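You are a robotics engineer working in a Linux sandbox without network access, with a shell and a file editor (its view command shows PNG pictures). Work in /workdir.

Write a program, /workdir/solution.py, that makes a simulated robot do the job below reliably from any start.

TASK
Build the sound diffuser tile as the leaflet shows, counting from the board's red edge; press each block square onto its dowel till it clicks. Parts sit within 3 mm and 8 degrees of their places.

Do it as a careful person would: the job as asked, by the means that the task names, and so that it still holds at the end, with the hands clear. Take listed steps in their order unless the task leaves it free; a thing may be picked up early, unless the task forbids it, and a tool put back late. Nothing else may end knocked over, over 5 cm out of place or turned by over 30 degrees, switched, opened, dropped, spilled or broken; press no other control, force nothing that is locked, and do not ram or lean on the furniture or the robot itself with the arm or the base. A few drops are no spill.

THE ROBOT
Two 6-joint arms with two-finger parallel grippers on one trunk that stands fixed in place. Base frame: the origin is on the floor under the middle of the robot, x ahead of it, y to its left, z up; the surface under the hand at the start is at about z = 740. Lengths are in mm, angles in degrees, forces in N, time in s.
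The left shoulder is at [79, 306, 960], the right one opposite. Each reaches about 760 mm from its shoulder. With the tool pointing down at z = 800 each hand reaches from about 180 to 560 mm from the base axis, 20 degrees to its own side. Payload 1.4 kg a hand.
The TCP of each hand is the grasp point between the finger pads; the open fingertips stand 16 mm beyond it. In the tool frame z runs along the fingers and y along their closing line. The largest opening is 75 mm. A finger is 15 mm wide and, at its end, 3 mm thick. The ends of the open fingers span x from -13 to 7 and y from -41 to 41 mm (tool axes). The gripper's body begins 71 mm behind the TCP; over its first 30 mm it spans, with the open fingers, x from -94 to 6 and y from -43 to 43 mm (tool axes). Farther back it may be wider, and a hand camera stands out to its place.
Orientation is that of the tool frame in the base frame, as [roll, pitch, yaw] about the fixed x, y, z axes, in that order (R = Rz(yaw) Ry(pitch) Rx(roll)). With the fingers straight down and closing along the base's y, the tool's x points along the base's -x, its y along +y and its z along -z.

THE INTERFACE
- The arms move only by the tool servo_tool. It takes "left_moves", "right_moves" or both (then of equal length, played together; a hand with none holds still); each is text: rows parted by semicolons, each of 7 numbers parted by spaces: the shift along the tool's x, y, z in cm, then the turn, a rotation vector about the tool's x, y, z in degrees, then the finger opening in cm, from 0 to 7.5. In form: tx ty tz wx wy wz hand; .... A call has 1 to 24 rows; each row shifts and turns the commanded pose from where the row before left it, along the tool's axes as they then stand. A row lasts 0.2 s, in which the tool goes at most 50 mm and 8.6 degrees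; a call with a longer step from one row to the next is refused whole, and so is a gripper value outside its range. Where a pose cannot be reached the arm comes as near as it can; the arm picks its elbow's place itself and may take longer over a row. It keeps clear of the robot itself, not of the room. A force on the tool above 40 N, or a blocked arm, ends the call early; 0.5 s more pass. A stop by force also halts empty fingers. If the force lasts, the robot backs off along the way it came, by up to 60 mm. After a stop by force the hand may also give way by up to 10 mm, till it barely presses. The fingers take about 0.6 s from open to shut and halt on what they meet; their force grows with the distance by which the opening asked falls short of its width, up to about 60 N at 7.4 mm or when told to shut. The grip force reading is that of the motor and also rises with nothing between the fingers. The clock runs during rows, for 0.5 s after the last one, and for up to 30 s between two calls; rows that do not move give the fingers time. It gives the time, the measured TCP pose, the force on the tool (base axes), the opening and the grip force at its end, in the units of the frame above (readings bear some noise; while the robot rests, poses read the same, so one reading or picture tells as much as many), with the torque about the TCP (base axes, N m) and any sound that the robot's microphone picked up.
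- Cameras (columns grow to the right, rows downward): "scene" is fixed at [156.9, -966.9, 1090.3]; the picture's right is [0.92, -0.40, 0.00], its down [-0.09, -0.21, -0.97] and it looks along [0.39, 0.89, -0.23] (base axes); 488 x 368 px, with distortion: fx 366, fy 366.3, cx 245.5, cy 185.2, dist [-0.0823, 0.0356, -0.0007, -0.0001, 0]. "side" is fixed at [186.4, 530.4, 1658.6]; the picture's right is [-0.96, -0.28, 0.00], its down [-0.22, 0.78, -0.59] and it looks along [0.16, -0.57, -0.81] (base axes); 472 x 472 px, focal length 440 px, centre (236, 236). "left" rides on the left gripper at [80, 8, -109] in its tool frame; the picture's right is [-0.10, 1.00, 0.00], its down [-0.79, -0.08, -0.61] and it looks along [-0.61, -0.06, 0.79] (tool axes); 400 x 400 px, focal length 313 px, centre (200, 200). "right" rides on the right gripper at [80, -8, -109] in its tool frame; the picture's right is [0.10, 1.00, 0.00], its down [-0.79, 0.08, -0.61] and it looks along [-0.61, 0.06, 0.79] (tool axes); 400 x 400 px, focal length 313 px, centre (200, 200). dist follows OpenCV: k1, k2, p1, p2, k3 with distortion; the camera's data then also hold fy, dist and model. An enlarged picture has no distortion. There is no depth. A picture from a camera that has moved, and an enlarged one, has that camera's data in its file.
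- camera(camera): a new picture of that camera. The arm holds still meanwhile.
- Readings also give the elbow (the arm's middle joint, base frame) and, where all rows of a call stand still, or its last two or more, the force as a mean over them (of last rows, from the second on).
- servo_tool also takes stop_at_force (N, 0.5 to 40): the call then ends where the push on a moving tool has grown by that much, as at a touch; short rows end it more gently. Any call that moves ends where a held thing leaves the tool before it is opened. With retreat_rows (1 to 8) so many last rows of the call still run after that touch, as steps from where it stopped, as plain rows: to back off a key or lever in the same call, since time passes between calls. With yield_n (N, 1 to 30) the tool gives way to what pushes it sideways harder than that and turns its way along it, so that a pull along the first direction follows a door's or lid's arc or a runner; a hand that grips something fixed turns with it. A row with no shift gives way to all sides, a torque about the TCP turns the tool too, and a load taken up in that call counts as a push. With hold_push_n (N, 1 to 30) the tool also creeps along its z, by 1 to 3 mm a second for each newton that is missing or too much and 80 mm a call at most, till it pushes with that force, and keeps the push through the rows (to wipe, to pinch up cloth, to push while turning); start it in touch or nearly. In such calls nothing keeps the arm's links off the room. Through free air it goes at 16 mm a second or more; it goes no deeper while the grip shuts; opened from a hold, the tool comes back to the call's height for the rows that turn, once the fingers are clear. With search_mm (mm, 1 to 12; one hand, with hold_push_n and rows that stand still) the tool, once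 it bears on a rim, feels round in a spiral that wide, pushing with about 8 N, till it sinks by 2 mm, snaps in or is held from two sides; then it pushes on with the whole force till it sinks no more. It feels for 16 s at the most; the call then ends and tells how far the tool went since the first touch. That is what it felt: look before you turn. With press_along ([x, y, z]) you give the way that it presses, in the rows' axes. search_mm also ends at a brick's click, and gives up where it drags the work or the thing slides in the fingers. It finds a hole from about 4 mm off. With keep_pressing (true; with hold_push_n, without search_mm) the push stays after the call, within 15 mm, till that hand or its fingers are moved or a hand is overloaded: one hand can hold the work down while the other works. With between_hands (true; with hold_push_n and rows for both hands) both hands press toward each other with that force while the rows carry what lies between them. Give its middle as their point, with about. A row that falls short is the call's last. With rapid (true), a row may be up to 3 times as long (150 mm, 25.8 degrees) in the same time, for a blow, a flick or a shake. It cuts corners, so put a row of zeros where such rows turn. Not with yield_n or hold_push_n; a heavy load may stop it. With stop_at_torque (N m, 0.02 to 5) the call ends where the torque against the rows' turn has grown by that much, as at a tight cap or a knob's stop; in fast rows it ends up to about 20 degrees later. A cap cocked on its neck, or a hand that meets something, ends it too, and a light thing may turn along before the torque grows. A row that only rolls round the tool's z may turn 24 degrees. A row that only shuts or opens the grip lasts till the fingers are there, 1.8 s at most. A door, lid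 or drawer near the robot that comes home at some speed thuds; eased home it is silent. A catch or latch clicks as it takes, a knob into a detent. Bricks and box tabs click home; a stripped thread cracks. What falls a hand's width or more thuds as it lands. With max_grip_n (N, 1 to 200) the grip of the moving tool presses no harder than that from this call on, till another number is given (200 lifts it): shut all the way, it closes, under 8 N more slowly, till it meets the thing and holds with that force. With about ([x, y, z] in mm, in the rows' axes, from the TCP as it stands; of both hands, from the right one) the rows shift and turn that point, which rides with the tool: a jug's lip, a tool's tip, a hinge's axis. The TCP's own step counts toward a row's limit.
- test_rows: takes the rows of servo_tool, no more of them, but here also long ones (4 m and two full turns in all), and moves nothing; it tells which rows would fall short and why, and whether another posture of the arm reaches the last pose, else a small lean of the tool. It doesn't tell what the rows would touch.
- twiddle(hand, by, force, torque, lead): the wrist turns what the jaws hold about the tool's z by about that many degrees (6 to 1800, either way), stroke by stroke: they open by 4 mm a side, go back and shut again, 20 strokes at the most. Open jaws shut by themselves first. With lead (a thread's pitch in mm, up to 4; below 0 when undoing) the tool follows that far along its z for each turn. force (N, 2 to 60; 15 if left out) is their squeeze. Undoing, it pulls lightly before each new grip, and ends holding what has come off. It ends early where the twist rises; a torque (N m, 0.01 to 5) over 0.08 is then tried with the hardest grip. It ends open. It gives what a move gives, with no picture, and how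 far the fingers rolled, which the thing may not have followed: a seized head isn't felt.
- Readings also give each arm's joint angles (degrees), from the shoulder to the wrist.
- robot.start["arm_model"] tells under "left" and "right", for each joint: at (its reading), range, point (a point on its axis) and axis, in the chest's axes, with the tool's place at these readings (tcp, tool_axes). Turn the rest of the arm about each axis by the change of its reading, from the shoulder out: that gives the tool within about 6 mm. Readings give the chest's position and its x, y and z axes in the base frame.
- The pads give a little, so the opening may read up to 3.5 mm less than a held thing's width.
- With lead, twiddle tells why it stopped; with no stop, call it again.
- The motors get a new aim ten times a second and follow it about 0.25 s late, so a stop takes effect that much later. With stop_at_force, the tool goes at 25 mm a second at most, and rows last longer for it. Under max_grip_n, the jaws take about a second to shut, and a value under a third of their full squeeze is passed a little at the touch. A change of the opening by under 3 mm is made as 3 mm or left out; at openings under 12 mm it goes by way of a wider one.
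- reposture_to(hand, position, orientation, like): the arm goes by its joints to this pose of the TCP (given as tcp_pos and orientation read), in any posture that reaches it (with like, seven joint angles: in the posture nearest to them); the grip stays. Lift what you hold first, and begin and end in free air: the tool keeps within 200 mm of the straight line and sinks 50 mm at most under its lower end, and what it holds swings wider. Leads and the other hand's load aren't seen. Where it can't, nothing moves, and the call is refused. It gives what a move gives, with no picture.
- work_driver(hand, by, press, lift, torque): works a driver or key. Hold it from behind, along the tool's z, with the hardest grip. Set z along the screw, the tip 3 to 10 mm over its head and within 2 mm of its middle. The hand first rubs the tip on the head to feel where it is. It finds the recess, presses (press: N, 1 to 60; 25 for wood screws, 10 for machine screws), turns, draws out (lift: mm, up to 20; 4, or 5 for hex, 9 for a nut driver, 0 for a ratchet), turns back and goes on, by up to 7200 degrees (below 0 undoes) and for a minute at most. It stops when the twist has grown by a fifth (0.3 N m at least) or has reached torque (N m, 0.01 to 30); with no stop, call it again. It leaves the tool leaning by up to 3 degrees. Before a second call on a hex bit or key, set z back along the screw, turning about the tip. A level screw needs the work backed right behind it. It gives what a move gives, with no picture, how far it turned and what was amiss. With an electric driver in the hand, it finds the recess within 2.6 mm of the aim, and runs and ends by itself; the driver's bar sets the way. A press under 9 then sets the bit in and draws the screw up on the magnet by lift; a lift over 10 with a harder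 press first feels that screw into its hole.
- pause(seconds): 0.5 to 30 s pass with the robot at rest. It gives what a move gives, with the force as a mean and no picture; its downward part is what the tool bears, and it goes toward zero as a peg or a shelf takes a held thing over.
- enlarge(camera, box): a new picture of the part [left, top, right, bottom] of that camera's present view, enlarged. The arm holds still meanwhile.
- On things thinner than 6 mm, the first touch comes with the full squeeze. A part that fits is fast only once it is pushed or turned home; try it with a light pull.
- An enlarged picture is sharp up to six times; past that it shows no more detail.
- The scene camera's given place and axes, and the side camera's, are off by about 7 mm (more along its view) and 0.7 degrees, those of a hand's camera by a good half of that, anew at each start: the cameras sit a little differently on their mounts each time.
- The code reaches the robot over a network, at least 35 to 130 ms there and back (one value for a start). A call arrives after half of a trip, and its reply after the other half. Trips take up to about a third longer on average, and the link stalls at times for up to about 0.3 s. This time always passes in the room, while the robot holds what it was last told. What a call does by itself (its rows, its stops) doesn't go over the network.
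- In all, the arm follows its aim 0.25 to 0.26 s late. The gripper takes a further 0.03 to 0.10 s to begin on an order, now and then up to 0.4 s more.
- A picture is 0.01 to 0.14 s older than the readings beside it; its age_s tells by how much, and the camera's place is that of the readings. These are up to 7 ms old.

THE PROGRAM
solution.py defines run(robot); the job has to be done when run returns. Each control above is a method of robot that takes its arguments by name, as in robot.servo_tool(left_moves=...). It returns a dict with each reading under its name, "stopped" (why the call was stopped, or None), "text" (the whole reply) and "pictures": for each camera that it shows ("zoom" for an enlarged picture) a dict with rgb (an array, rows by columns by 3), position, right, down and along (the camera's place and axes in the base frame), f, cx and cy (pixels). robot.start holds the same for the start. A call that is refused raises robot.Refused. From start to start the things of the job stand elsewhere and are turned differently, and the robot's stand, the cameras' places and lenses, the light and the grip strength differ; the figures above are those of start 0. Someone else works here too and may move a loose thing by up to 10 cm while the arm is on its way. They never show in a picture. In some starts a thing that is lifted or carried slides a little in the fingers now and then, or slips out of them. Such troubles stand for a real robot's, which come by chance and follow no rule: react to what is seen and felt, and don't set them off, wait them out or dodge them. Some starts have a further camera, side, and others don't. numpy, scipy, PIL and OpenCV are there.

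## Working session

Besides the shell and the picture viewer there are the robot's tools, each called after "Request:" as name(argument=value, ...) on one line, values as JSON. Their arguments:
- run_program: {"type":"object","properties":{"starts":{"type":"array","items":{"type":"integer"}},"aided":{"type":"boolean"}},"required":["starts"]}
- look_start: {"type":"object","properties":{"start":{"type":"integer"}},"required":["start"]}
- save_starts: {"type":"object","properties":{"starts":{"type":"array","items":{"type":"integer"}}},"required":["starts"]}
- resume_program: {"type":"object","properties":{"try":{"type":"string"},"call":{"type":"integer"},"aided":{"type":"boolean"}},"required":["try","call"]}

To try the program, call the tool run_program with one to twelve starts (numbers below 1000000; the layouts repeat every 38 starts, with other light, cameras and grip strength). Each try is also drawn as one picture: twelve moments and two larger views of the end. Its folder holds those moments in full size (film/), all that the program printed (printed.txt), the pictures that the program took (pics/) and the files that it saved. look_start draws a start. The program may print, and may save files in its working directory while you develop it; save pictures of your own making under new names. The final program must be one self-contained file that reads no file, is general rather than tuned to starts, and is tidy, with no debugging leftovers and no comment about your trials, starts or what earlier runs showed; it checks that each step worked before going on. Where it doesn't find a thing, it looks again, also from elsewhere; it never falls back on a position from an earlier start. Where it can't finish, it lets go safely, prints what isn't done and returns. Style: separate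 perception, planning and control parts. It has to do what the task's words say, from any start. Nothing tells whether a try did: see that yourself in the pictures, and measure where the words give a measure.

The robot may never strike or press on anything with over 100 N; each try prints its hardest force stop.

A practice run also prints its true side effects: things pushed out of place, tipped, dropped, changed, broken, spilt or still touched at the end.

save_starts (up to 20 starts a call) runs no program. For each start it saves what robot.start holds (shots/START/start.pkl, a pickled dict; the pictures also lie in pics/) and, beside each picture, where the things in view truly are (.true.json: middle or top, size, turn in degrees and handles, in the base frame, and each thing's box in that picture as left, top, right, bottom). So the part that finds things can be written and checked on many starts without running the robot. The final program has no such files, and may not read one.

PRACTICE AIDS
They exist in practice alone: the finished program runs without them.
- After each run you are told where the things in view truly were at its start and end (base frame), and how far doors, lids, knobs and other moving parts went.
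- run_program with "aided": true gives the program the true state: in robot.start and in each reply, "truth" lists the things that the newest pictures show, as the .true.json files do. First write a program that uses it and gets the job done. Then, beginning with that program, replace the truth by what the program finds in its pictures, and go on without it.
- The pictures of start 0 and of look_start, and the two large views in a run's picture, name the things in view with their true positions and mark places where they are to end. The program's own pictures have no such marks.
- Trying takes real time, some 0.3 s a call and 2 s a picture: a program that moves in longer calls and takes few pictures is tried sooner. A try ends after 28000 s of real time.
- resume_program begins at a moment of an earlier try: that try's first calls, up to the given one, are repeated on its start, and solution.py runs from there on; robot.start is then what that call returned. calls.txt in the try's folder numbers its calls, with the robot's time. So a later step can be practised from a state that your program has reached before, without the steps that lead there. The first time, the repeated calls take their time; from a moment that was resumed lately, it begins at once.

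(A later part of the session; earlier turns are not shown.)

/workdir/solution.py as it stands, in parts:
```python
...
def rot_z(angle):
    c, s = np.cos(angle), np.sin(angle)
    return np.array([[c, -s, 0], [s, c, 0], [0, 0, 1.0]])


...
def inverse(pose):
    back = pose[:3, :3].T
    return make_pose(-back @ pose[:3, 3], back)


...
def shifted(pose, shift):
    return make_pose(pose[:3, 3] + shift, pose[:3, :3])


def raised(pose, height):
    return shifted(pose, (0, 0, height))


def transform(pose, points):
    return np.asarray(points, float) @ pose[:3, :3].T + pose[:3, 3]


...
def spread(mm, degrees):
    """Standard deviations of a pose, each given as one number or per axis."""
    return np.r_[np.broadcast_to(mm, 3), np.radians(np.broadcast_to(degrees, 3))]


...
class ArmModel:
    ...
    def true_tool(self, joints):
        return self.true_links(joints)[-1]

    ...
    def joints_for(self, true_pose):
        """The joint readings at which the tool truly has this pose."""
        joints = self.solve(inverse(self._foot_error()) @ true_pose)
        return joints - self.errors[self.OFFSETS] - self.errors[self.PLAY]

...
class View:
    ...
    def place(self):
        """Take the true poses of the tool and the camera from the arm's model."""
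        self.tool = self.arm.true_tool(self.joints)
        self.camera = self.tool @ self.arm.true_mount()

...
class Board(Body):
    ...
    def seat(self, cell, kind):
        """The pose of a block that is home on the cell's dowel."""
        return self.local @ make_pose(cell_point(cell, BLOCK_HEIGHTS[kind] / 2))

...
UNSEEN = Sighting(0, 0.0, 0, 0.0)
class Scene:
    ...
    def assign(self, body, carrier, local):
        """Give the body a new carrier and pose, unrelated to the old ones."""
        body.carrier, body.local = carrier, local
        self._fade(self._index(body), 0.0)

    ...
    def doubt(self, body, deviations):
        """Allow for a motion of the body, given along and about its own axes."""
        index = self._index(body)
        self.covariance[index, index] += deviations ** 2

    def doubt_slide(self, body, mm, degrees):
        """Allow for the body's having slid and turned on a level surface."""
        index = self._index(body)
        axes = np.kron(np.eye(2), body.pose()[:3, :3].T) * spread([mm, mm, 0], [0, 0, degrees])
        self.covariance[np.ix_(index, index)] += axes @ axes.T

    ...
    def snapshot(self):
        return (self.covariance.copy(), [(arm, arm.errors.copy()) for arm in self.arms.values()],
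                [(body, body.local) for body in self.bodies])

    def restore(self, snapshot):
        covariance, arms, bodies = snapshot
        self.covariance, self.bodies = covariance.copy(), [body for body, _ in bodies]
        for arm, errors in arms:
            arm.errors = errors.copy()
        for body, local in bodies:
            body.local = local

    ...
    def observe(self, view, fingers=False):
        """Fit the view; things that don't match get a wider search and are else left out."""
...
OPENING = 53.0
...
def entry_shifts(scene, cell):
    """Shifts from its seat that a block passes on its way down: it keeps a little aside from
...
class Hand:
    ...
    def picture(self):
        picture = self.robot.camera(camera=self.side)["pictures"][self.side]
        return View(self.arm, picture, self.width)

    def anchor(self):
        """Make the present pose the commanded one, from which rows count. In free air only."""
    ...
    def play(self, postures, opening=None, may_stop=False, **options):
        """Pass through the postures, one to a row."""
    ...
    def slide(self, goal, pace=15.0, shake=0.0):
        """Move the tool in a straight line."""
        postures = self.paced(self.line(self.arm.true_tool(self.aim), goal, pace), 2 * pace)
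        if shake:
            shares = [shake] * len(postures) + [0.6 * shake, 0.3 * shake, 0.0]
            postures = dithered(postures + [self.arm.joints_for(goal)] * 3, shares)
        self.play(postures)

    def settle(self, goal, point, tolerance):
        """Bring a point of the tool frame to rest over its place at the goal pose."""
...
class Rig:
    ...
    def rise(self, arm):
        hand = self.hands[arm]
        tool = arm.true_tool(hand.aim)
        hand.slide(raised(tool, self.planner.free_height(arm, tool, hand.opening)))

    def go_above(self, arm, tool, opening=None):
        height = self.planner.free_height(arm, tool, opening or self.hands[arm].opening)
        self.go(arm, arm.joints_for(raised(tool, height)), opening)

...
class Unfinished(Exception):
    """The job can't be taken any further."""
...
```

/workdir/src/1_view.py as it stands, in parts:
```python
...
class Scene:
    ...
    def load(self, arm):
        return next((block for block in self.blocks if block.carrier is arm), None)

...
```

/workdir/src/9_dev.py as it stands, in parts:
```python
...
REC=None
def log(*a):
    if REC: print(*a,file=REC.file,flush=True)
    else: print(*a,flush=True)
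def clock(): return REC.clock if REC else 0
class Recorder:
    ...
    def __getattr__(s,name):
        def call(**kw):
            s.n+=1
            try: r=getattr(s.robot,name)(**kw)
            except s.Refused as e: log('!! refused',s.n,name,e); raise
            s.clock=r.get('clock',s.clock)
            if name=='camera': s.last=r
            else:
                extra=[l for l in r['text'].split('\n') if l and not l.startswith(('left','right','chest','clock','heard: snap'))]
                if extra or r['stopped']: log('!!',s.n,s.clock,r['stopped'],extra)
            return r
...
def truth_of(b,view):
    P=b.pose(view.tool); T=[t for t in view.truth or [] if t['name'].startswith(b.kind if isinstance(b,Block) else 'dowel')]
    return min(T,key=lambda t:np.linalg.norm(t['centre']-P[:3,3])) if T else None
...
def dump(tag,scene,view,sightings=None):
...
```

```bash
cd /workdir && cat src/3_planning.py
```

```text
# ======================================================================================
# Planning
# ======================================================================================

OPENING = 53.0
GRIP_POINT = np.array([-1.0, 0.0, 7.0])  # the middle of the pads' contact, in the tool frame
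GRIP_DEPTHS = (8.0, 18.0)  # of that point under a block's top
TILTS = (-30, -20, -10, 0, 8, 15, 22, 28, 34, 40, 45, 50, 54, 58, 62)  # degrees
BEST_TILT = 15  # degrees: the wrist then stands right over the block
LEAST_GAP, ROOMY_GAP, TRAVEL_GAP = 4.0, 14.0, 20.0
LEAST_RESERVE = 2.0  # degrees
PRESS_FORCES = (26.0, 31.0, 36.0)
QUARTERS = np.radians([0, 90, 180, 270])
DOWN = np.array([0.0, 0.0, -1.0])
DETOUR_COST, CLEARING_COST = 4.0, 9.0
PLATFORM = (make_pose((35, 0, 820)), np.array([250.0, 860.0, 60.0]))

Grip = namedtuple("Grip", "arm tool opening cost blockers")
Site = namedtuple("Site", "room rise pressed")
Transfer = namedtuple("Transfer", "block take put target cell")


@functools.lru_cache
def hand_shape(opening):
    """The hand as spheres (x, y, z, radius) in the tool frame; most are mere points."""
    points = []
    for z in np.linspace(FINGER_SECTIONS[0, 0], FINGER_SECTIONS[-1, 0], 14):
        rear, inner, outer = (np.interp(-z, -FINGER_SECTIONS[:, 0], column)
                              for column in FINGER_SECTIONS.T[1:])
        points += itertools.product(np.linspace(rear, FINGER_FRONT, int((FINGER_FRONT - rear) / 9) + 2),
                                    np.outer((-1, 1), opening / 2 + np.r_[inner, outer]).flat, [z])
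    points += [(x, y, z) for x, y, z in itertools.product(np.linspace(-94, 6, 11),
                                                          np.linspace(-43, 43, 9), (-71, -86, -101))
               if z == -71 or abs(x + 44) > 49 or abs(y) > 42]
    motor = [(-44, 0, z, 34) for z in (-120, -145, -170)]
    camera = [(x, 0, -117, 14) for x in range(0, 70, 15)] + [(88, 0, -117, 24)]
    return np.r_[np.c_[points, np.zeros(len(points))], motor, camera]


def block_shape(block):
    """Points on the surface of a held block, as spheres in the tool frame."""
    ticks = [np.linspace(-side / 2, side / 2, int(side / 12) + 2) for side in block.size]
    points = np.array(list(itertools.product(*ticks)))
    points = points[np.any(abs(points) > block.size / 2 - 0.1, axis=1)]
    return np.c_[transform(block.local, points), np.zeros(len(points))]


def placed_shape(tool, shape):
    return np.c_[transform(tool, shape[:, :3]), shape[:, 3]]


def top_of(pose, size):
    return pose[2, 3] + abs(pose[2, :3]) @ size / 2


def grip_pose(point, yaw, tilt):
    rotation = tool_rotation(yaw, np.radians(tilt))
    return make_pose(point - rotation @ GRIP_POINT, rotation)


def heading(tool):
    """The yaw and tilt of a tool whose closing line is level."""
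    yaw = np.arctan2(-tool[0, 1], tool[1, 1])
    return yaw, np.arctan2(tool[:2, 2] @ (np.cos(yaw), np.sin(yaw)), -tool[2, 2])


def bearing(arm, point):
    return np.arctan2(point[1] - arm.foot[1, 3], point[0] - arm.foot[0, 3])


def aligned(pose, direction):
    """The pose turned by the least angle that lays one of its axes along the direction."""
    axis = max((sign * axis for axis in pose[:3, :3].T for sign in (-1, 1)),
               key=lambda axis: axis @ direction)
    turn = unit(np.cross(axis, direction)) * np.arccos(min(1.0, axis @ direction))
    return make_pose(pose[:3, 3], Rotation.from_rotvec(turn).as_matrix() @ pose[:3, :3])


def squared_in_fingers(local):
    """Where closing fingers bring a block, in the tool frame."""
    return shifted(aligned(local, (0, 1, 0)), (0, -local[1, 3], 0))


def resting_pose(pose, size):
    """The nearest pose at which a block rests on the table."""
    pose = aligned(pose, (0, 0, 1))
    return raised(pose, TABLE_Z - 2 * pose[2, 3] + top_of(pose, size))


def entry_shifts(scene, cell):
    """Shifts from its seat that a block passes on its way down: it keeps a little aside from
    each neighbour's top edge, and ends just over the dowel."""
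    beside = {}
    for block in scene.blocks:
        if block.cell and max(abs(np.subtract(block.cell, cell))) == 1:
            away = (cell_point(cell) - cell_point(block.cell)) / PITCH
            if abs(away).sum() == 1:
                beside.setdefault(block.size[2], []).append(away)
    shifts, walls = [], []
    for height in sorted(beside, reverse=True):
        aside = sum(away * (1.0 if any(away @ wall < 0 for wall in walls) else 2.5)
                    for away in beside[height])
        shifts.append(scene.board.local[:3, :3] @ aside + (0, 0, height - 5))
        walls += beside[height]
    return shifts + [np.array([0, 0, DOWEL_HEIGHT + 3.5])]


class Room:
    """Obstacles, as boxes (pose, size) under names."""
    FAR = 40.0

    def __init__(self, boxes):
        self.names = list(boxes)
        self.poses = np.array([pose for pose, _ in boxes.values()])
        self.halves = np.array([size for _, size in boxes.values()]) / 2
        self.extents = np.einsum("mij,mj->mi", abs(self.poses[:, :3, :3]), self.halves)

    def gaps(self, spheres):
        """The distance from the spheres to each box, up to FAR."""
        low = np.min(spheres[:, :3] - spheres[:, 3:], axis=0) - self.FAR
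        high = np.max(spheres[:, :3] + spheres[:, 3:], axis=0) + self.FAR
        middles = self.poses[:, :3, 3]
        near = np.all((middles + self.extents > low) & (middles - self.extents < high), axis=1)
        local = (spheres[:, :3] - middles[near, None]) @ self.poses[near, :3, :3]
        outside = np.maximum(abs(local) - self.halves[near, None], 0)
        gaps = np.full(len(self.names), self.FAR)
        gaps[near] = np.min(np.sqrt(np.einsum("mni,mni->mn", outside, outside)) - spheres[:, 3],
                            axis=1, initial=self.FAR)
        return gaps


class Planner:
    """Finds free ways and viewpoints for the arms in the scene as it is known."""

    def __init__(self, scene):
        self.scene = scene

    def room(self, without=()):
        scene = self.scene
        boxes = {"table": (make_pose((500, 0, TABLE_Z - 50)), (2000, 2000, 100)),
                 "platform": PLATFORM}
        for arm in scene.arms.values():
            boxes[arm] = (arm.foot, (110, 110, 220))
        if not scene.complete:
            boxes["unknown"] = (make_pose((500, 0, TABLE_Z)),
                                (2000, 2000, 2 * max(BLOCK_HEIGHTS.values())))
        if scene.board:
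            field = 3 * PITCH + 2 * DOWEL_RADIUS
            boxes["dowels"] = (scene.board.local, (field, field, BOARD_SIZE[2] + 2 * DOWEL_HEIGHT))
        if scene.leaflet:
            boxes["stand"] = (scene.leaflet.local @ make_pose((0, 0, -60)), (300, 297, 120))
        elif scene.board:
            boxes["stand"] = (make_pose(scene.board.local[:3, 3] + (170, 0, 0), rot_y(LEAFLET_LEAN)),
                              (100, 600, 2 * LEAFLET_SIZE[1]))
        for body in scene.bodies:
            if not isinstance(body.carrier, ArmModel):
                boxes[body] = (body.pose(), body.size)
        return Room({name: box for name, box in boxes.items() if name not in without})

    def shape(self, arm, opening):
        load = self.scene.load(arm)
        return np.r_[hand_shape(BLOCK_WIDTH), block_shape(load)] if load else hand_shape(opening)

    def free_height(self, arm, tool, opening):
        """How far to rise from this pose to be clear for travel, within the arm's reach."""
        room, shape, height = self.room(), self.shape(arm, opening), 0.0
        while (height < 180 and arm.reaches(raised(tool, height + 8), -5.0)
               and room.gaps(placed_shape(raised(tool, height), shape)).min() < TRAVEL_GAP + 4):
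            height += 8
        return height

    def route(self, arm, start, goal, opening):
        """Postures that lead from start to goal over the obstacles, or None."""
        room, shape = self.room(), self.shape(arm, opening)

        def gaps(joints):
            return room.gaps(placed_shape(arm.true_tool(joints), shape))

        def drawn_back(joints, degrees):
            joints = joints + np.radians(degrees) * np.array([0, -1, 0.2, 0.6, 0, 0])
            return np.clip(joints, JOINT_LOW, JOINT_HIGH) if degrees else joints

        def free(a, b):
            count = int(np.degrees(abs(b - a) @ (1, 1, 1, 0.6, 0.4, 0.3)) / 2) + 2
            return all(np.all(gaps(joints) >= needed) for joints in np.linspace(a, b, count))

        needed = np.clip(np.minimum(gaps(start), gaps(goal)) - 2, 0, TRAVEL_GAP)
        for first, second in sorted(itertools.product((0, 8, 17, 28, 42), repeat=2), key=sum):
            way = [start, drawn_back(start, first), drawn_back(goal, second), goal]
            if all(free(a, b) for a, b in zip(way, way[1:])):
                return way[1:]
        return None

    def viewpoint(self, arm, target, distance, yaw, tilt, opening):
        """A free posture from which the camera sees the target, as near as may be to the
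        wished distance and heading, or None."""
        room, shape = self.room(), self.shape(arm, opening)
        sight = rot_y(np.radians(-21))[:, 2]  # the middle of the view ahead of the fingers
        changes = itertools.product((0, 25, -25, 50, -50, 80, -80, 120, 170),
                                    (0, 20, -20, 45, -45, 80, -80),
                                    (0, -8, 8, -16, 16, -25, 25, -35, 35, 45))
        for farther, turn, lean in sorted(changes, key=lambda c: np.abs(c) @ (0.3, 0.6, 1)):
            rotation = tool_rotation(yaw + np.radians(turn), tilt + np.radians(lean))
            tool = make_pose(target - rotation @ (arm.mount[:3, 3] + (distance + farther) * sight),
                             rotation)
            if (distance + farther > 170 and arm.reaches(tool, 4.0)
                    and room.gaps(placed_shape(tool, shape)).min() > TRAVEL_GAP):
                return arm.joints_for(tool)
        return None


class Sequencer:
    """Chooses which block goes where next, by which arm and with which grip."""

    def __init__(self, scene, planner):
        self.scene, self.planner = scene, planner
        self.setbacks = Counter()  # by block, by cell and by (block or cell, grip key)
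        corners = transform(scene.board.local, box_corners(BOARD_SIZE) * 0.8)
        known = np.r_[corners, [block.local[:3, 3] for block in scene.blocks]]
        self.table = cv2.convexHull(known[:, :2].astype(np.float32))

    def site(self, block, pose, pressed):
        foot = 2 * pose[2, 3] - top_of(pose, block.size)
        rise = 22 + max([DOWEL_HEIGHT] + [
            top_of(other.pose(), other.size) - foot for other in self.scene.resting
            if other is not block and np.linalg.norm((other.pose() - pose)[:2, 3]) < 72])
        return Site(self.planner.room((block, "unknown", pressed and "dowels")), rise, pressed)

    def judge(self, arm, tool, opening, site, grace=0.0):
        """The grip at this tool pose, with the loose blocks in its way, or None. The limits
        on gaps and on the joints' reserve are eased by grace."""
        room, rise, pressed = site
        joints = arm.joints_for(tool)
        reserve = arm.reserve(joints)
        if min(reserve, arm.reserve(arm.joints_for(raised(tool, rise)))) < LEAST_RESERVE - 2 * grace:
            return None
        gaps = room.gaps(placed_shape(tool, hand_shape(opening)))
        blockers = [name for name, gap in zip(room.names, gaps) if gap < LEAST_GAP - grace]
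        if not all(name in self.scene.loose for name in blockers):
            return None
        tight = ramp(gaps[gaps >= LEAST_GAP], ROOMY_GAP, LEAST_GAP)
        cost = np.sum(tight ** 2) + ramp(reserve, 12.0, 0.0) + CLEARING_COST * len(blockers)
        cost += ((np.degrees(heading(tool)[1]) - BEST_TILT) / 35) ** 2
        if pressed:
            lead = arm.lead(joints, tool[:3, 3], PRESS_FORCES[0] * DOWN)
            cost += (np.degrees(np.linalg.norm(lead[3:])) / 11) ** 4
        return Grip(arm, tool, opening, cost, blockers)

    def grips(self, block, pose, pressed=False, skew=0, short=0):
        """The best grip of the block at this pose for each key (arm, tilt, depth). The grips
        are skew to its faces by so many degrees, and so far short of its middle."""
        site, top = self.site(block, pose, pressed), top_of(pose, block.size)
        yaws = [np.arctan2(-axis[0], axis[1]) + np.radians(skew + turn)
                for axis in pose[:3, :2].T if abs(axis[2]) < 0.5 for turn in (0, 180)]
        depths = [depth for depth in GRIP_DEPTHS if depth + 20 < 2 * (top - pose[2, 3])]
        opening = OPENING + abs(skew) / 2
        found = {}
        for key in itertools.product(self.scene.arms.values(), TILTS, depths):
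            arm, tilt, depth = key
            point = np.r_[pose[:2, 3], top - depth]
            grips = [self.judge(arm, grip_pose(point - short * rot_z(yaw)[:, 0], yaw, tilt),
                                opening, site) for yaw in yaws]
            if any(grips):
                best = min(filter(None, grips), key=lambda grip: grip.cost)
                extra = 0.3 * (depth < depths[-1]) + (skew / 12) ** 2 + (short / 6) ** 2
                found[key] = best._replace(cost=best.cost + extra)
        return found

    def rough_grips(self, block):
        """Grips that will do to fetch a block from the end of the arm's reach."""
        found = {}
        for skew, short in itertools.product((0, 8, -8, 16, -16, 24, -24, 32, -32), (0, 6, 11)):
            for key, grip in self.grips(block, block.local, False, skew, short).items():
                if key not in found or grip.cost < found[key].cost:
                    found[key] = grip
        return found

    @staticmethod
    def pair(takes, puts):
        """The cost and the two ends of the best grip that serves at both."""
        return min(((takes[key].cost + puts[key].cost, takes[key], puts[key])
                    for key in takes if key in puts), key=lambda option: option[0],
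                   default=(np.inf, None, None))

    @staticmethod
    def cheapest(grips):
        return min(grips.values(), key=lambda grip: grip.cost, default=Grip(None, None, 0, 1e3, []))

    def spots(self, block, reserved):
        """Free places on the table, roomiest first, out of the reserved grips' way."""
        room = self.planner.room(without=(block, "unknown", "table"))
        hands = [placed_shape(grip.tool, hand_shape(grip.opening)) for grip in reserved]
        others = [other.pose()[:2, 3] for other in self.scene.resting if other is not block]
        left, near, width, depth = cv2.boundingRect(self.table)
        found = []
        for x, y in itertools.product(range(left, left + width, 10), range(near, near + depth, 10)):
            if cv2.pointPolygonTest(self.table, (x, y), False) < 0:
                continue
            column = Room({block: (make_pose((x, y, TABLE_Z)), (54, 54, 2 * block.size[2]))})
            axis = np.array([(x, y, TABLE_Z + z, 27) for z in np.linspace(0, block.size[2], 4)])
            gap = room.gaps(axis).min()
            if gap > 10 and all(column.gaps(hand)[0] > ROOMY_GAP for hand in hands):
                space = min([130] + [np.hypot(*(other - (x, y))) for other in others])
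                found.append(((130 - space) / 30 + (Room.FAR - gap) / 30, np.array([x, y], float)))
        chosen = []
        for crowding, spot in sorted(found, key=lambda entry: entry[0]):
            if len(chosen) < 24 and all(np.hypot(*(spot - other)) > 45 for _, other in chosen):
                chosen.append((crowding, spot))
        return chosen

    def detour(self, block, takes, seats, reserved):
        """A transfer to a place on the table from which the block can go on, or None."""
        best = (np.inf, None)
        for (crowding, spot), yaw in itertools.product(self.spots(block, reserved), (0, 30, 60)):
            if crowding + self.cheapest(takes).cost >= best[0] - 1:
                break
            target = make_pose(np.r_[spot, TABLE_Z + block.size[2] / 2], rot_z(np.radians(yaw)))
            there = {key: grip for key, grip in self.grips(block, target).items() if not grip.blockers}
            cost, take, put = self.pair(takes, there)
            onward = self.pair(there, seats)[0] - self.cheapest(seats).cost if seats else 0.0
            if cost + crowding + min(onward, 3 * DETOUR_COST) < best[0]:
                best = (cost + crowding + min(onward, 3 * DETOUR_COST),
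                        Transfer(block, take, put, target, None))
        return best[1]

    def unblocked(self, transfer, reserved=(), tried=()):
        """The transfer itself, or one that first takes a block out of its way, or None."""
        if transfer is None:
            return None
        blockers = transfer.take.blockers + transfer.put.blockers
        if not blockers:
            return transfer
        reserved, tried = (*reserved, transfer.take, transfer.put), (*tried, transfer.block)
        for block in sorted(blockers, key=lambda block: -block.size[2]):
            takes = {key: grip for key, grip in self.grips(block, block.local).items()
                     if not set(grip.blockers) & set(tried)}
            clearing = self.unblocked(self.detour(block, takes, None, reserved), reserved, tried)
            if clearing:
                return clearing
        return None

    def next_transfer(self, kind, cells):
        """The next move toward filling these cells with blocks of this kind, or None."""
        blocks = [block for block in self.scene.loose if block.kind == kind]
        if not blocks:
            return None
        takes = {block: self.grips(block, block.local) for block in blocks}
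        seats = {cell: self.grips(Block(kind, None), self.scene.board.seat(cell, kind), True)
                 for cell in cells}
        direct, costs = {}, {}
        for block, cell in itertools.product(blocks, cells):
            direct[block, cell] = self.pair(takes[block], seats[cell])
            round_about = (self.cheapest(takes[block]).cost + self.cheapest(seats[cell]).cost
                           + DETOUR_COST * (1 + block.detours ** 2 / 2))
            costs[block, cell] = min(direct[block, cell][0], round_about)
        for cell in sorted(cells, key=lambda cell: (self.setbacks[cell] // 2, -self.farness(cell))):
            def total(block):
                later = [other for other in cells if other != cell]
                rest = min(sum(min(costs[pair], 20) for pair in zip(order, later)) for order in
                           itertools.permutations(other for other in blocks if other is not block))
                return costs[block, cell] + 0.6 * rest + 2 * self.setbacks[block]

            for block in sorted(blocks, key=total) if seats[cell] else ():
                cost, take, put = direct[block, cell]
                transfer = None
                if cost > costs[block, cell]:
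                    transfer = self.unblocked(
                        self.detour(block, takes[block] or self.rough_grips(block), seats[cell],
                                    [self.cheapest(seats[cell])]))
                if take and not transfer:
                    transfer = self.unblocked(
                        Transfer(block, take, put, self.scene.board.seat(cell, kind), cell))
                if transfer:
                    return transfer
        return None

    def delivery(self, block, planned):
        """Where the held block can go as it now sits in the fingers: to the planned place if
        there is one, else onto a free spot of the table. None if there is no such place."""
        def places():
            if planned and planned.cell:
                seat = self.scene.board.seat(planned.cell, block.kind)
                yield [seat @ make_pose(rotation=rot_z(turn)) for turn in QUARTERS], planned.cell
            elif planned:
                yield [resting_pose(planned.put.tool @ block.local, block.size)], None
            for _, spot in self.spots(block, ()):
                yield [make_pose(np.r_[spot, TABLE_Z + block.size[2] / 2], rot_z(yaw))
                       for yaw in np.radians(np.arange(0, 360, 20))], None

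        for targets, cell in places():
            site = self.site(block, targets[0], bool(cell))
            puts = [self.judge(block.carrier, target @ inverse(block.local), OPENING, site, 2.5)
                    for target in targets]
            puts = [put for put in puts if put and not put.blockers]
            if puts:
                put = min(puts, key=lambda put: put.cost)
                return Transfer(block, None, put, put.tool @ block.local, cell)
        return None

    def farness(self, cell):
        """Far cells are filled first: the hand has to lean over the near ones to reach them."""
        point = transform(self.scene.board.local, cell_point(cell))
        return min(np.hypot(*(point - arm.foot[:3, 3])[:2]) for arm in self.scene.arms.values())
```

```bash
cd /workdir && ls runs | tail -30 | tr '\n' ' '; echo; grep -v "^guess\|^board\|   see" runs/011_start4/log.txt | cut -c1-170 | head -120
```

```text
002_start1 004_start0 005_start0 006_start0 006_start1 006_start11 006_start23 006_start4 006_start6 007_start0 008_start0 009_start0 009_start19 009_start9 010_start2 010_start4 010_start6 010_start9 011_start0 011_start1 011_start11 011_start2 011_start23 011_start25 011_start4 011_start9 
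plan pbgobgopo-pbgobg [ 669.  -105.7  872.3]
TRANSFER 96.6 63 beige block [ 359.5 -344.7] right [73.6 15. ] (0, 1) [89.4 15. ]
   settle 0 [-0.1 -1.7  0.3]
   settle 3 [-0.7  0.1 -1.6]
   lowered [-0.4 -0.1  0.2]
   lead [-0.1  9.5  4.4  1.  -0.2  0.2] gave [-0.04, 0.77, 0.44, -0.21, 0.15, 0.1]
   pressed 26.0 True [-1.4, -0.8, 24.6] [-4.2 -1.3 -7.9] [-0.7  0.4  0.3]
TRANSFER 127.0 81 beige block [417.4   2. ] right [18.1 15. ] (1, 0) [89.4 15. ]
   settle 1 [-1.6 -1.   0.9]
   settle 1 [ 0.6 -0.9 -0.4]
   lowered [ 0.6 -0.9  9.9]
   wiggled [-0.   0.2  9.8]
   wiggled [ 0.2 -0.2  9.8]
SETBACK 155.3 96 the block didn't go onto its dowel
   settle 5 [ 4.2  0.8 -5.6]
   lowered [-1.8  0.4 -0.9]
   lead [-0.1  9.2  4.1  1.7 -0.4 -0.1] gave [-0.06, 0.91, 0.08, 0.03, 0.49, -0.08]
   pressed 26.0 True [0.8, 0.8, 24.5] [-5.4 -0.3 -8.4] [-1.1  0.1  0.1]
TRANSFER 182.2 112 beige block [ 612.6 -437.1] right [ 0.7 22. ] (2, 3) [89.4 22. ]
   settle 1 [ 0.7 -0.6  1.1]
   settle 1 [-0.8  0.2 -0.4]
   lowered [-1.4  0.2  0.5]
   lead [-0.1  7.5  4.3  0.4 -3.9  0.2] gave [-0.07, 0.56, 0.7, -0.55, -0.39, -0.02]
   pressed 26.0 True [-1.0, 1.1, 24.2] [-5.  -2.1 -5.7] [-0.8  0.7  0.5]
TRANSFER 211.1 129 beige block [652.8 148.9] left [-24.4  50. ] [436.   8.] [30. 50.]
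   settle 1 [-1.1  0.7 -0.6]
TRANSFER 245.0 143 beige block [437.7   8.8] right [30. 28.] (3, 2) [89.4 28. ]
   settle 0 [-0.4  1.4  1.1]
   settle 1 [ 0.1  0.8 -0.2]
   lowered [-1.6  1.4  0.6]
   lead [-0.1  7.3  3.9  2.4 -6.5  0.4] gave [-0.14, 0.6, 0.62, -0.15, -0.45, 0.28]
   pressed 26.0 True [-2.1, 1.3, 25.8] [-6.  -2.3 -5.5] [-0.8  0.5  0.5]
TRANSFER 279.9 160 orange block [ 316.1 -129.3] right [-55.1  15. ] (0, 3) [89.4 15. ]
SETBACK 285.7 162 a orange block isn't where it was
TRANSFER 292.6 167 orange block [ 324.3 -471.8] right [-42.1  15. ] (0, 3) [89.4 15. ]
   settle 1 [-0.9  0.1 -1.3]
   settle 1 [-0.8 -0.6 -1.4]
   lowered [-1.4 -0.2 -0.3]
   lead [ 0.1  9.4  3.7  0.8 -0.7  0.2] gave [0.16, 1.03, -0.08, 0.03, -0.13, -0.08]
   pressed 26.0 True [0.0, 0.3, 25.6] [-4.4  0.1 -7.9] [-0.7  0.2  0.3]
TRANSFER 326.1 185 orange block [ 545.4 -371.8] right [-52.2   8. ] (1, 2) [89.4  8. ]
   settle 0 [-1.3 -0.5  1. ]
   settle 3 [-0.9  0.2  0.1]
   lowered [-0.2 -0.9  1.8]
   lead [ 0.   9.1  3.5 -1.1 -0.5  0.2] gave [0.39, 0.7, 0.18, -0.31, -1.12, -0.81]
   pressed 26.0 False [-2.9, 0.3, 25.4] [-2.1 -1.  -4.2] [ 1.3 -0.4  0.6]
   lead [-0.3 10.   4.2 -1.1  0.5  1. ] gave [0.06, 0.61, 0.43, -0.05, -0.11, -0.11]
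   pressed 31.0 False [-5.6, -1.9, 29.6] [ -6.1  -2.1 -10.3] [1.7 0.5 0.6]
!! 202 361.7 stopped in row 3 (right hand): the arm was blocked (hand on something outside); the commanded pose is now the measured one ['stops so far: 1', 'stopped in ro
   lead [-0.4 10.9  4.6 -1.4  0.4  1.1] gave [0.07, -0.97, -0.9, 0.62, -0.34, -0.69]
   pressed 36.0 False [1.6, 0.5, 2.2] [-0.7 -0.3  0.3] [ 1.6 -0.8  1.3]
!! 203 362.5 None ['stops so far: 1']
SETBACK 362.5 203 the block didn't click
!! 204 364.3 None ['stops so far: 1']
!! 205 366.0 None ['stops so far: 1']
!! 207 367.4 None ['stops so far: 1']
!! 208 370.1 None ['stops so far: 1']
!! 209 371.8 None ['stops so far: 1']
!! 210 373.6 None ['stops so far: 1']
!! 211 375.3 None ['stops so far: 1']
!! 212 377.2 None ['stops so far: 1']
!! 213 378.9 None ['stops so far: 1']
!! 214 380.7 None ['stops so far: 1']
   settle 5 [ 0.1 -0.4 -5.3]
!! 215 383.2 None ['stops so far: 1']
   lowered [-4.1 -0.5  9.4]
!! 216 386.4 None ['stops so far: 1']
   wiggled [-4.4  0.4  9.6]
!! 217 389.6 None ['stops so far: 1']
   wiggled [-4.3  0.1  9.5]
SETBACK 389.6 217 the block didn't go onto its dowel
!! 218 391.3 None ['stops so far: 1']
!! 219 392.5 None ['stops so far: 1']
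!! 221 394.5 None ['stops so far: 1']
!! 222 397.1 None ['stops so far: 1']
!! 223 398.8 None ['stops so far: 1']
!! 224 400.6 None ['stops so far: 1']
!! 225 402.3 None ['stops so far: 1']
!! 226 404.1 None ['stops so far: 1']
!! 227 405.8 None ['stops so far: 1']
!! 228 407.6 None ['stops so far: 1']
   settle 5 [-1.1  0.4 -5.9]
!! 229 409.3 None ['stops so far: 1']
   lowered [-1.1 -0.1  8.6]
!! 230 412.5 None ['stops so far: 1']
   wiggled [-1.1  0.3  8.8]
!! 231 415.6 None ['stops so far: 1']
   wiggled [-1.6  1.1  9. ]
SETBACK 415.6 231 the block didn't go onto its dowel
!! 232 417.6 None ['stops so far: 1']
!! 233 420.8 None ['stops so far: 1']
!! 235 422.3 None ['stops so far: 1']
!! 236 424.0 None ['stops so far: 1']
!! 237 426.0 None ['stops so far: 1']
!! 238 427.4 None ['stops so far: 1']
TRANSFER 427.4 238 orange block [465.1 158.6] left [-29.4  22. ] (2, 0) [-0.6 22. ]
!! 239 431.5 None ['stops so far: 1']
!! 240 435.3 None ['stops so far: 1']
!! 242 436.9 None ['stops so far: 1']
!! 243 439.1 None ['stops so far: 1']
!! 244 440.9 None ['stops so far: 1']
   settle 1 [-0.5  0.4 -1.9]
!! 245 442.0 None ['stops so far: 1']
!! 246 443.0 None ['stops so far: 1']
!! 247 446.2 None ['stops so far: 1']
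!! 249 447.6 None ['stops so far: 1']
!! 250 449.5 None ['stops so far: 1']
!! 251 451.3 None ['stops so far: 1']
!! 252 453.0 None ['stops so far: 1']
!! 253 454.8 None ['stops so far: 1']
   settle 3 [ 0.2 -0.7  0.7]
!! 254 456.4 None ['stops so far: 1']
!! 255 458.1 None ['stops so far: 1']
!! 256 459.9 None ['stops so far: 1']
!! 257 461.6 None ['stops so far: 1']
!! 258 463.4 None ['stops so far: 1']
!! 259 465.2 None ['stops so far: 1']
!! 260 467.0 None ['stops so far: 1']
   settle 5 [ 0.3  0.7 -3. ]
!! 261 469.3 None ['stops so far: 1']
```

```bash
cd /workdir && python3 -c "
import pickle,glob
d=pickle.load(open(sorted(glob.glob('runs/011_start4/dump/*'))[32],'rb'))
for t in d['truth'][:4]: print(t)
"; sed -n 196,204p runs/011_start4/calls.txt | cut -c1-250; grep -n "held" runs/011_start4/log.txt | head -12 | cut -c1-200; cat dev/build.py; ls dev
```

```text
{'name': 'dowel board', 'centre': [465.0, -140.0, 756.0], 'size': [200.0, 200.0, 32.0], 'yaw': -90.0, 'tilt': 0, 'foot_top_z': [740.0, 772.0]}
{'name': 'purple block', 'centre': [509.0, 92.0, 780.0], 'size': [38.0, 38.0, 80.0], 'yaw': -91.0, 'tilt': 0, 'foot_top_z': [740.0, 820.0]}
{'name': 'beige block', 'centre': [485.0, -80.0, 775.0], 'size': [38.0, 38.0, 30.0], 'yaw': 0.0, 'tilt': 0, 'foot_top_z': [760.0, 790.0]}
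{'name': 'grey block', 'centre': [533.0, -321.0, 759.0], 'size': [38.0, 38.0, 105.0], 'yaw': 130.0, 'tilt': 90, 'foot_top_z': [740.0, 778.0]}
196 351.3 s servo_tool
197 353.1 s servo_tool
198 354.8 s servo_tool
199 357.0 s servo_tool
200 359.1 s servo_tool
201 360.4 s servo_tool
202 361.7 s servo_tool
203 362.5 s servo_tool
204 364.3 s servo_tool
35:   see 22 call 71 ok beige held [ 517.  -152.   846.7] 8199 1.00 42 0.98 ([517.0, -149.0, 848.0], 0)
42:   see 24 call 90 ok beige held [ 476.5 -109.5  849.8] 8253 0.99 44 1.00 ([476.0, -107.0, 851.0], 0)
48:   see 25 call 99 ok beige held [ 478.1 -110.7  844. ] 8262 0.99 44 1.00 ([478.0, -108.0, 845.0], 1)
55:   see 27 call 121 ok beige held [ 437.9 -244.6  841.7] 8244 0.99 43 1.00 ([439.0, -242.0, 842.0], 1)
62:   see 29 call 139 ok beige held [373.8 -36.8 795.9] 5904 0.95 30 0.67 ([373.0, -34.0, 795.0], 0)
65:   see 31 call 152 ok beige held [ 396.8 -210.2  837.2] 8028 0.99 42 1.00 ([398.0, -208.0, 838.0], 1)
77:   see 36 call 177 ok orange held [ 514.1 -233.5  847.4] 11520 0.89 47 0.89 ([515.0, -231.0, 849.0], 1)
85:   see 38 call 193 ok orange held [ 476.4 -193.3  869.7] 10854 0.98 45 0.96 ([477.0, -190.0, 871.0], 1)
99:   see 39 call 206 ok orange held [ 464.7 -160.   836.5] 10854 0.94 44 0.77 ([464.0, -157.0, 837.0], 1)
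118:   see 40 call 220 ok orange held [ 463.3 -158.8  830.9] 10845 0.93 44 0.73 ([463.0, -155.0, 832.0], 2)
137:   see 41 call 234 ok orange held [ 536.4 -437.3  816.8] 10917 0.99 45 0.76 ([539.0, -432.0, 817.0], 3)
154:   see 43 call 248 ok orange held [409.9 -89.4 840.7] 10656 0.91 48 0.83 ([409.0, -87.0, 841.0], 0)
import glob,sys,re
src=''.join(open(f).read() for f in sorted(glob.glob('/workdir/src/[0-8]*.py')))
if 'final' in sys.argv:
    src=''.join(l for l in src.splitlines(True) if not l.rstrip().endswith('# DEV'))
else:
    src='import os\nos.environ["OPENBLAS_NUM_THREADS"]="1"\n'+src+open('/workdir/src/9_dev.py').read()
open('/workdir/solution.py','w').write(src.rstrip()+'\n')
__pycache__
build.py
cal0.pkl
cal1.py
cal2.py
cal3.py
feat.py
fing.py
fit0.py
kin.py
lab.py
lay.py
leaf.py
mont.py
plat.py
show.py
show1.py
summ.py
t1.py
t2.py
tile.py
```

```bash
cd /workdir && cat > dev/build.py <<'EOF'
import glob,sys,re
src=''.join(open(f).read() for f in sorted(glob.glob('/workdir/src/[0-8]*.py')))
if 'final' in sys.argv:
    src=''.join(l for l in src.splitlines(True) if not l.rstrip().endswith('# DEV'))
else:
    src='import os\nos.environ["OPENBLAS_NUM_THREADS"]="1"\n'+src+open('/workdir/src/9_dev.py').read()
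    for a in sys.argv[1:]: src+='\n\n'+open(a).read()
open('/workdir/solution.py','w').write(src.rstrip()+'\n')
EOF
python3 - <<'EOF'
p='/workdir/src/9_dev.py'; s=open(p).read()
s=s.replace("('left','right','chest','clock','heard: snap')","('left','right','chest','clock','heard: snap','stops so far','head pan')")
s=s.replace("""def log(*a):
    if REC: print(*a,file=REC.file,flush=True)
    else: print(*a,flush=True)""","""import builtins
def log(*a):
    if REC: builtins.print(*a,file=REC.file,flush=True)
    else: builtins.print(*a,flush=True)
def print(*a):
    if REC and str(a[0]).startswith('Trying'): return
    builtins.print(*a)""")
s=s.replace("            if name=='camera': s.last=r\n","            s.reply=r\n            if name=='camera': s.last=r\n")
open(p,'w').write(s)
EOF
mkdir -p exp && cat > exp/common.py <<'EOF'
def relpose(sc, block, cell, tool):
    P=inverse(sc.board.seat(cell,block.kind))@tool@block.local
    foot=transform(P,(0,0,-block.size[2]/2))+(0,0,block.size[2]/2)
    B=sc.board.local[:3,:3]
    yaw=(np.degrees(np.arctan2(P[1,0],P[0,0]))+45)%90-45
    return B@foot, np.degrees((B@P[:3,2])[:2]), yaw
def obs(b,tag,block,cell,keep=False):
    arm=block.carrier; hand=b.rig.hands[arm]; sc=b.scene
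    snap=sc.snapshot()
    flex=0.09*(hand.aim-hand.joints)
    r=relpose(sc,block,cell,arm.true_tool(hand.joints-flex))
    v=hand.picture(); v.joints=v.joints-flex; v.place()
    sc.doubt(block,spread(1.0,1.5)); sc.doubt_slide(sc.board,1.5,0.7)
    if not keep: sc.doubt(sc.board,spread(2.0,0.7))
    dump(tag,sc,v)
    s=sc.observe(v)
    w=relpose(sc,block,cell,v.tool)
    t=truth_of(block,v); tb=truth_of(sc.board,v)
    log('%-8s'%tag,'%.0f'%clock(),'read',r[0],r[1],'vis',w[0],w[1],'%.1f'%w[2],'F',np.array(hand.reply[hand.side+'_contact_force']),'CLICK' if hand.clicked else '', 'q %.2f %.2f'%(s.get(block,UNSEEN).edges,s.get(sc.board,UNSEEN).edges),'T',t and (t['centre'][2]-760-block.size[2]/2,t['tilt']),tb and (tb['centre'][:2],tb['yaw']))
    if not keep: sc.restore(snap)
    return w
EOF
cat > exp/e1.py <<'EOF'
RNG=np.random.default_rng(1)
ORDER=['beige','grey','orange','grey','purple','grey']
class Done(Exception): pass
class Builder(Builder):
    count=0
    def open_cells(self):
        if self.count>=len(ORDER): return []
        return [c for c in super().open_cells() if self.scene.plan[c]==ORDER[self.count]]
    def recover(self):
        self.bad=getattr(self,'bad',0)+1
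        if self.bad>3: raise Unfinished('dev')
        super().recover()
    def mount(self, block, cell, grip):
        arm, hand, board = grip.arm, self.rig.hands[grip.arm], self.scene.board
        tool = grip.tool
        rel=inverse(board.local)@grip.tool @ block.local
        foot = transform(block.local, (0, 0, -block.size[2] / 2))
        self.rig.go_above(arm, tool)
        for shift in entry_shifts(self.scene, cell):
            hand.slide(shifted(tool, shift), 10.0, 0.7)
            hand.settle(shifted(tool, shift), foot, 1.8)
        log('truth in servo', 'truth' in REC.reply, list(REC.reply.get('pictures',{})))
        obs(self,'hover',block,cell,True)
        tool=board.local@rel@inverse(block.local); foot = transform(block.local, (0, 0, -block.size[2] / 2))
        off=rot_z(RNG.uniform(0,6.28))[:,0]*RNG.uniform(1.5,3.5)
        hand.settle(shifted(tool, off+(0,0,15)), foot, 1.0)
        obs(self,'aimed',block,cell)
        aim=hand.aim; base=arm.joints_for(raised(tool,15))
        hand.play([aim+arm.joints_for(raised(tool,h))-base for h in (13,11,9,7,5,5)])
        w=obs(self,'lowered',block,cell)
        hand.play([hand.aim]*10,may_stop=True,hold_push_n=10,search_mm=5,press_along=list(-hand.tool[2,:3]))
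        w=obs(self,'search',block,cell)
        if w[0][2]>8:
            hand.play([hand.aim]*10,may_stop=True,hold_push_n=10,search_mm=10,press_along=list(-hand.tool[2,:3]))
            w=obs(self,'search2',block,cell)
        for f in (15,20,25,30):
            if hand.clicked: break
            hand.play([hand.aim]*12,may_stop=True,hold_push_n=f,press_along=list(-hand.tool[2,:3]))
            obs(self,'push%d'%f,block,cell)
        hand.play([hand.aim],OPENING,may_stop=True)
        hand.anchor()
        self.scene.assign(block, board, rel)
        self.scene.doubt_slide(block, 0.3, 1.0); self.scene.doubt_slide(board,2,1)
        block.cell = cell
        self.rig.rise(arm)
        self.count+=1
EOF
python3 dev/build.py exp/common.py exp/e1.py
```

```text
(no output)
```

Request:
run_program(starts=[4,9], aided=true)

```text
start 4: the program ran to its end; ended at 451 s after 242 calls; force stops 1, the hardest at 40 N; side effects: df purple is still touched; picture: runs/012_start4/film.png
truly, at the start (base frame, mm): dowel board middle [465.0, -140.0, 756.0], turned -90.0 degrees; purple block middle [509.0, 92.0, 780.0], turned -91.0 degrees; beige block middle [416.0, 5.0, 755.0], turned -71.0 degrees; grey block middle [472.0, -329.0, 792.0], turned 44.0 degrees; orange block middle [328.0, -469.0, 767.0], turned 138.0 degrees; beige block middle [616.0, -431.0, 755.0], turned 91.0 degrees; grey block middle [520.0, 29.0, 792.0], turned -111.0 degrees; orange block middle [462.0, 162.0, 767.0], turned -119.0 degrees; purple block middle [324.0, -245.0, 780.0], turned -176.0 degrees; orange block middle [316.0, -127.0, 767.0], turned 126.0 degrees; purple block middle [417.0, 92.0, 780.0], turned 120.0 degrees; beige block middle [362.0, -342.0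, 755.0], turned 164.0 degrees; grey block middle [431.0, -407.0, 792.0], turned -160.0 degrees; orange block middle [547.0, -361.0, 767.0], turned 26.0 degrees; beige block middle [650.0, 154.0, 755.0], turned 66.0 degrees; grey block middle [322.0, 33.0, 792.0], turned -29.0 degrees
truly, at the end (base frame, mm): dowel board middle [465.0, -140.0, 756.0], turned -90.0 degrees; purple block middle [488.0, -180.0, 944.0], turned 90.0 degrees; beige block middle [416.0, 5.0, 755.0], turned -71.0 degrees; grey block middle [530.0, -312.0, 759.0], turned 132.0 degrees; orange block middle [525.0, -200.0, 788.0], turned -91.0 degrees; beige block middle [616.0, -431.0, 755.0], turned 91.0 degrees; grey block middle [332.0, -459.0, 792.0], turned -180.0 degrees; orange block middle [462.0, 162.0, 767.0], turned -119.0 degrees; purple block middle [324.0, -245.0, 780.0], turned -176.0 degrees; orange block middle [316.0, -127.0, 767.0], turned 126.0 degrees; purple block middle [417.0, 92.0, 780.0], turned 120.0 degrees; beige block middle [526.0, -120.0, 776.0], turned 180.0 degrees; grey block middle [485.0, -120.0, 813.0], turned -180.0 degrees; orange block middle [548.0, -366.0, 767.0], turned 36.0 degrees; beige block middle [650.0, 154.0, 755.0], turned 66.0 degrees; grey block middle [578.0, -160.0, 805.0], turned 88.0 degrees
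Not finished: dev.

start 9: the program ran to its end; ended at 780 s after 425 calls; force stops 1, the hardest at 40 N; side effects: df purple on the floor; df purple was dropped, not set down; df purple was dropped, not set down; df purple was dropped, not set down; picture: runs/012_start9/film.png
truly, at the start (base frame, mm): dowel board middle [510.0, -122.0, 756.0], turned -88.0 degrees; purple block middle [525.0, 128.0, 780.0], turned -110.0 degrees; beige block middle [352.0, 48.0, 755.0], turned 105.0 degrees; grey block middle [509.0, -403.0, 792.0], turned -162.0 degrees; orange block middle [393.0, -407.0, 767.0], turned -125.0 degrees; beige block middle [501.0, -324.0, 755.0], turned -161.0 degrees; grey block middle [410.0, 106.0, 792.0], turned 2.0 degrees; orange block middle [428.0, 166.0, 767.0], turned -13.0 degrees; purple block middle [433.0, -283.0, 780.0], turned -52.0 degrees; orange block middle [364.0, -80.0, 767.0], turned 155.0 degrees; purple block middle [578.0, 58.0, 780.0], turned 87.0 degrees; beige block middle [363.0, -252.0, 755.0], turned 63.0 degrees; grey block middle [581.0, -415.0, 792.0], turned 26.0 degrees; orange block middle [576.0, -338.0, 767.0], turned -44.0 degrees; beige block middle [501.0, 48.0, 755.0], turned 121.0 degrees; grey block middle [622.0, 138.0, 792.0], turned -150.0 degrees
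truly, at the end (base frame, mm): dowel board middle [511.0, -121.0, 756.0], turned -88.0 degrees; purple block middle [-497.0, -972.0, 19.0], turned 116.0 degrees; beige block middle [352.0, 48.0, 755.0], turned 105.0 degrees; grey block middle [530.0, -101.0, 813.0], turned -88.0 degrees; orange block middle [393.0, -407.0, 767.0], turned -125.0 degrees; beige block middle [501.0, -324.0, 755.0], turned -161.0 degrees; grey block middle [410.0, 106.0, 792.0], turned 2.0 degrees; orange block middle [428.0, 166.0, 767.0], turned -13.0 degrees; purple block middle [549.0, 216.0, 760.0], turned -88.0 degrees; orange block middle [531.0, -141.0, 788.0], turned -179.0 degrees; purple block middle [196.0, -11.0, 65.0], turned -27.0 degrees; beige block middle [363.0, -252.0, 755.0], turned 63.0 degrees; grey block middle [571.0, -139.0, 813.0], turned 3.0 degrees; orange block middle [576.0, -338.0, 767.0], turned -44.0 degrees; beige block middle [570.0, -99.0, 776.0], turned -178.0 degrees; grey block middle [622.0, 138.0, 792.0], turned -150.0 degrees
Not finished: dev.
```

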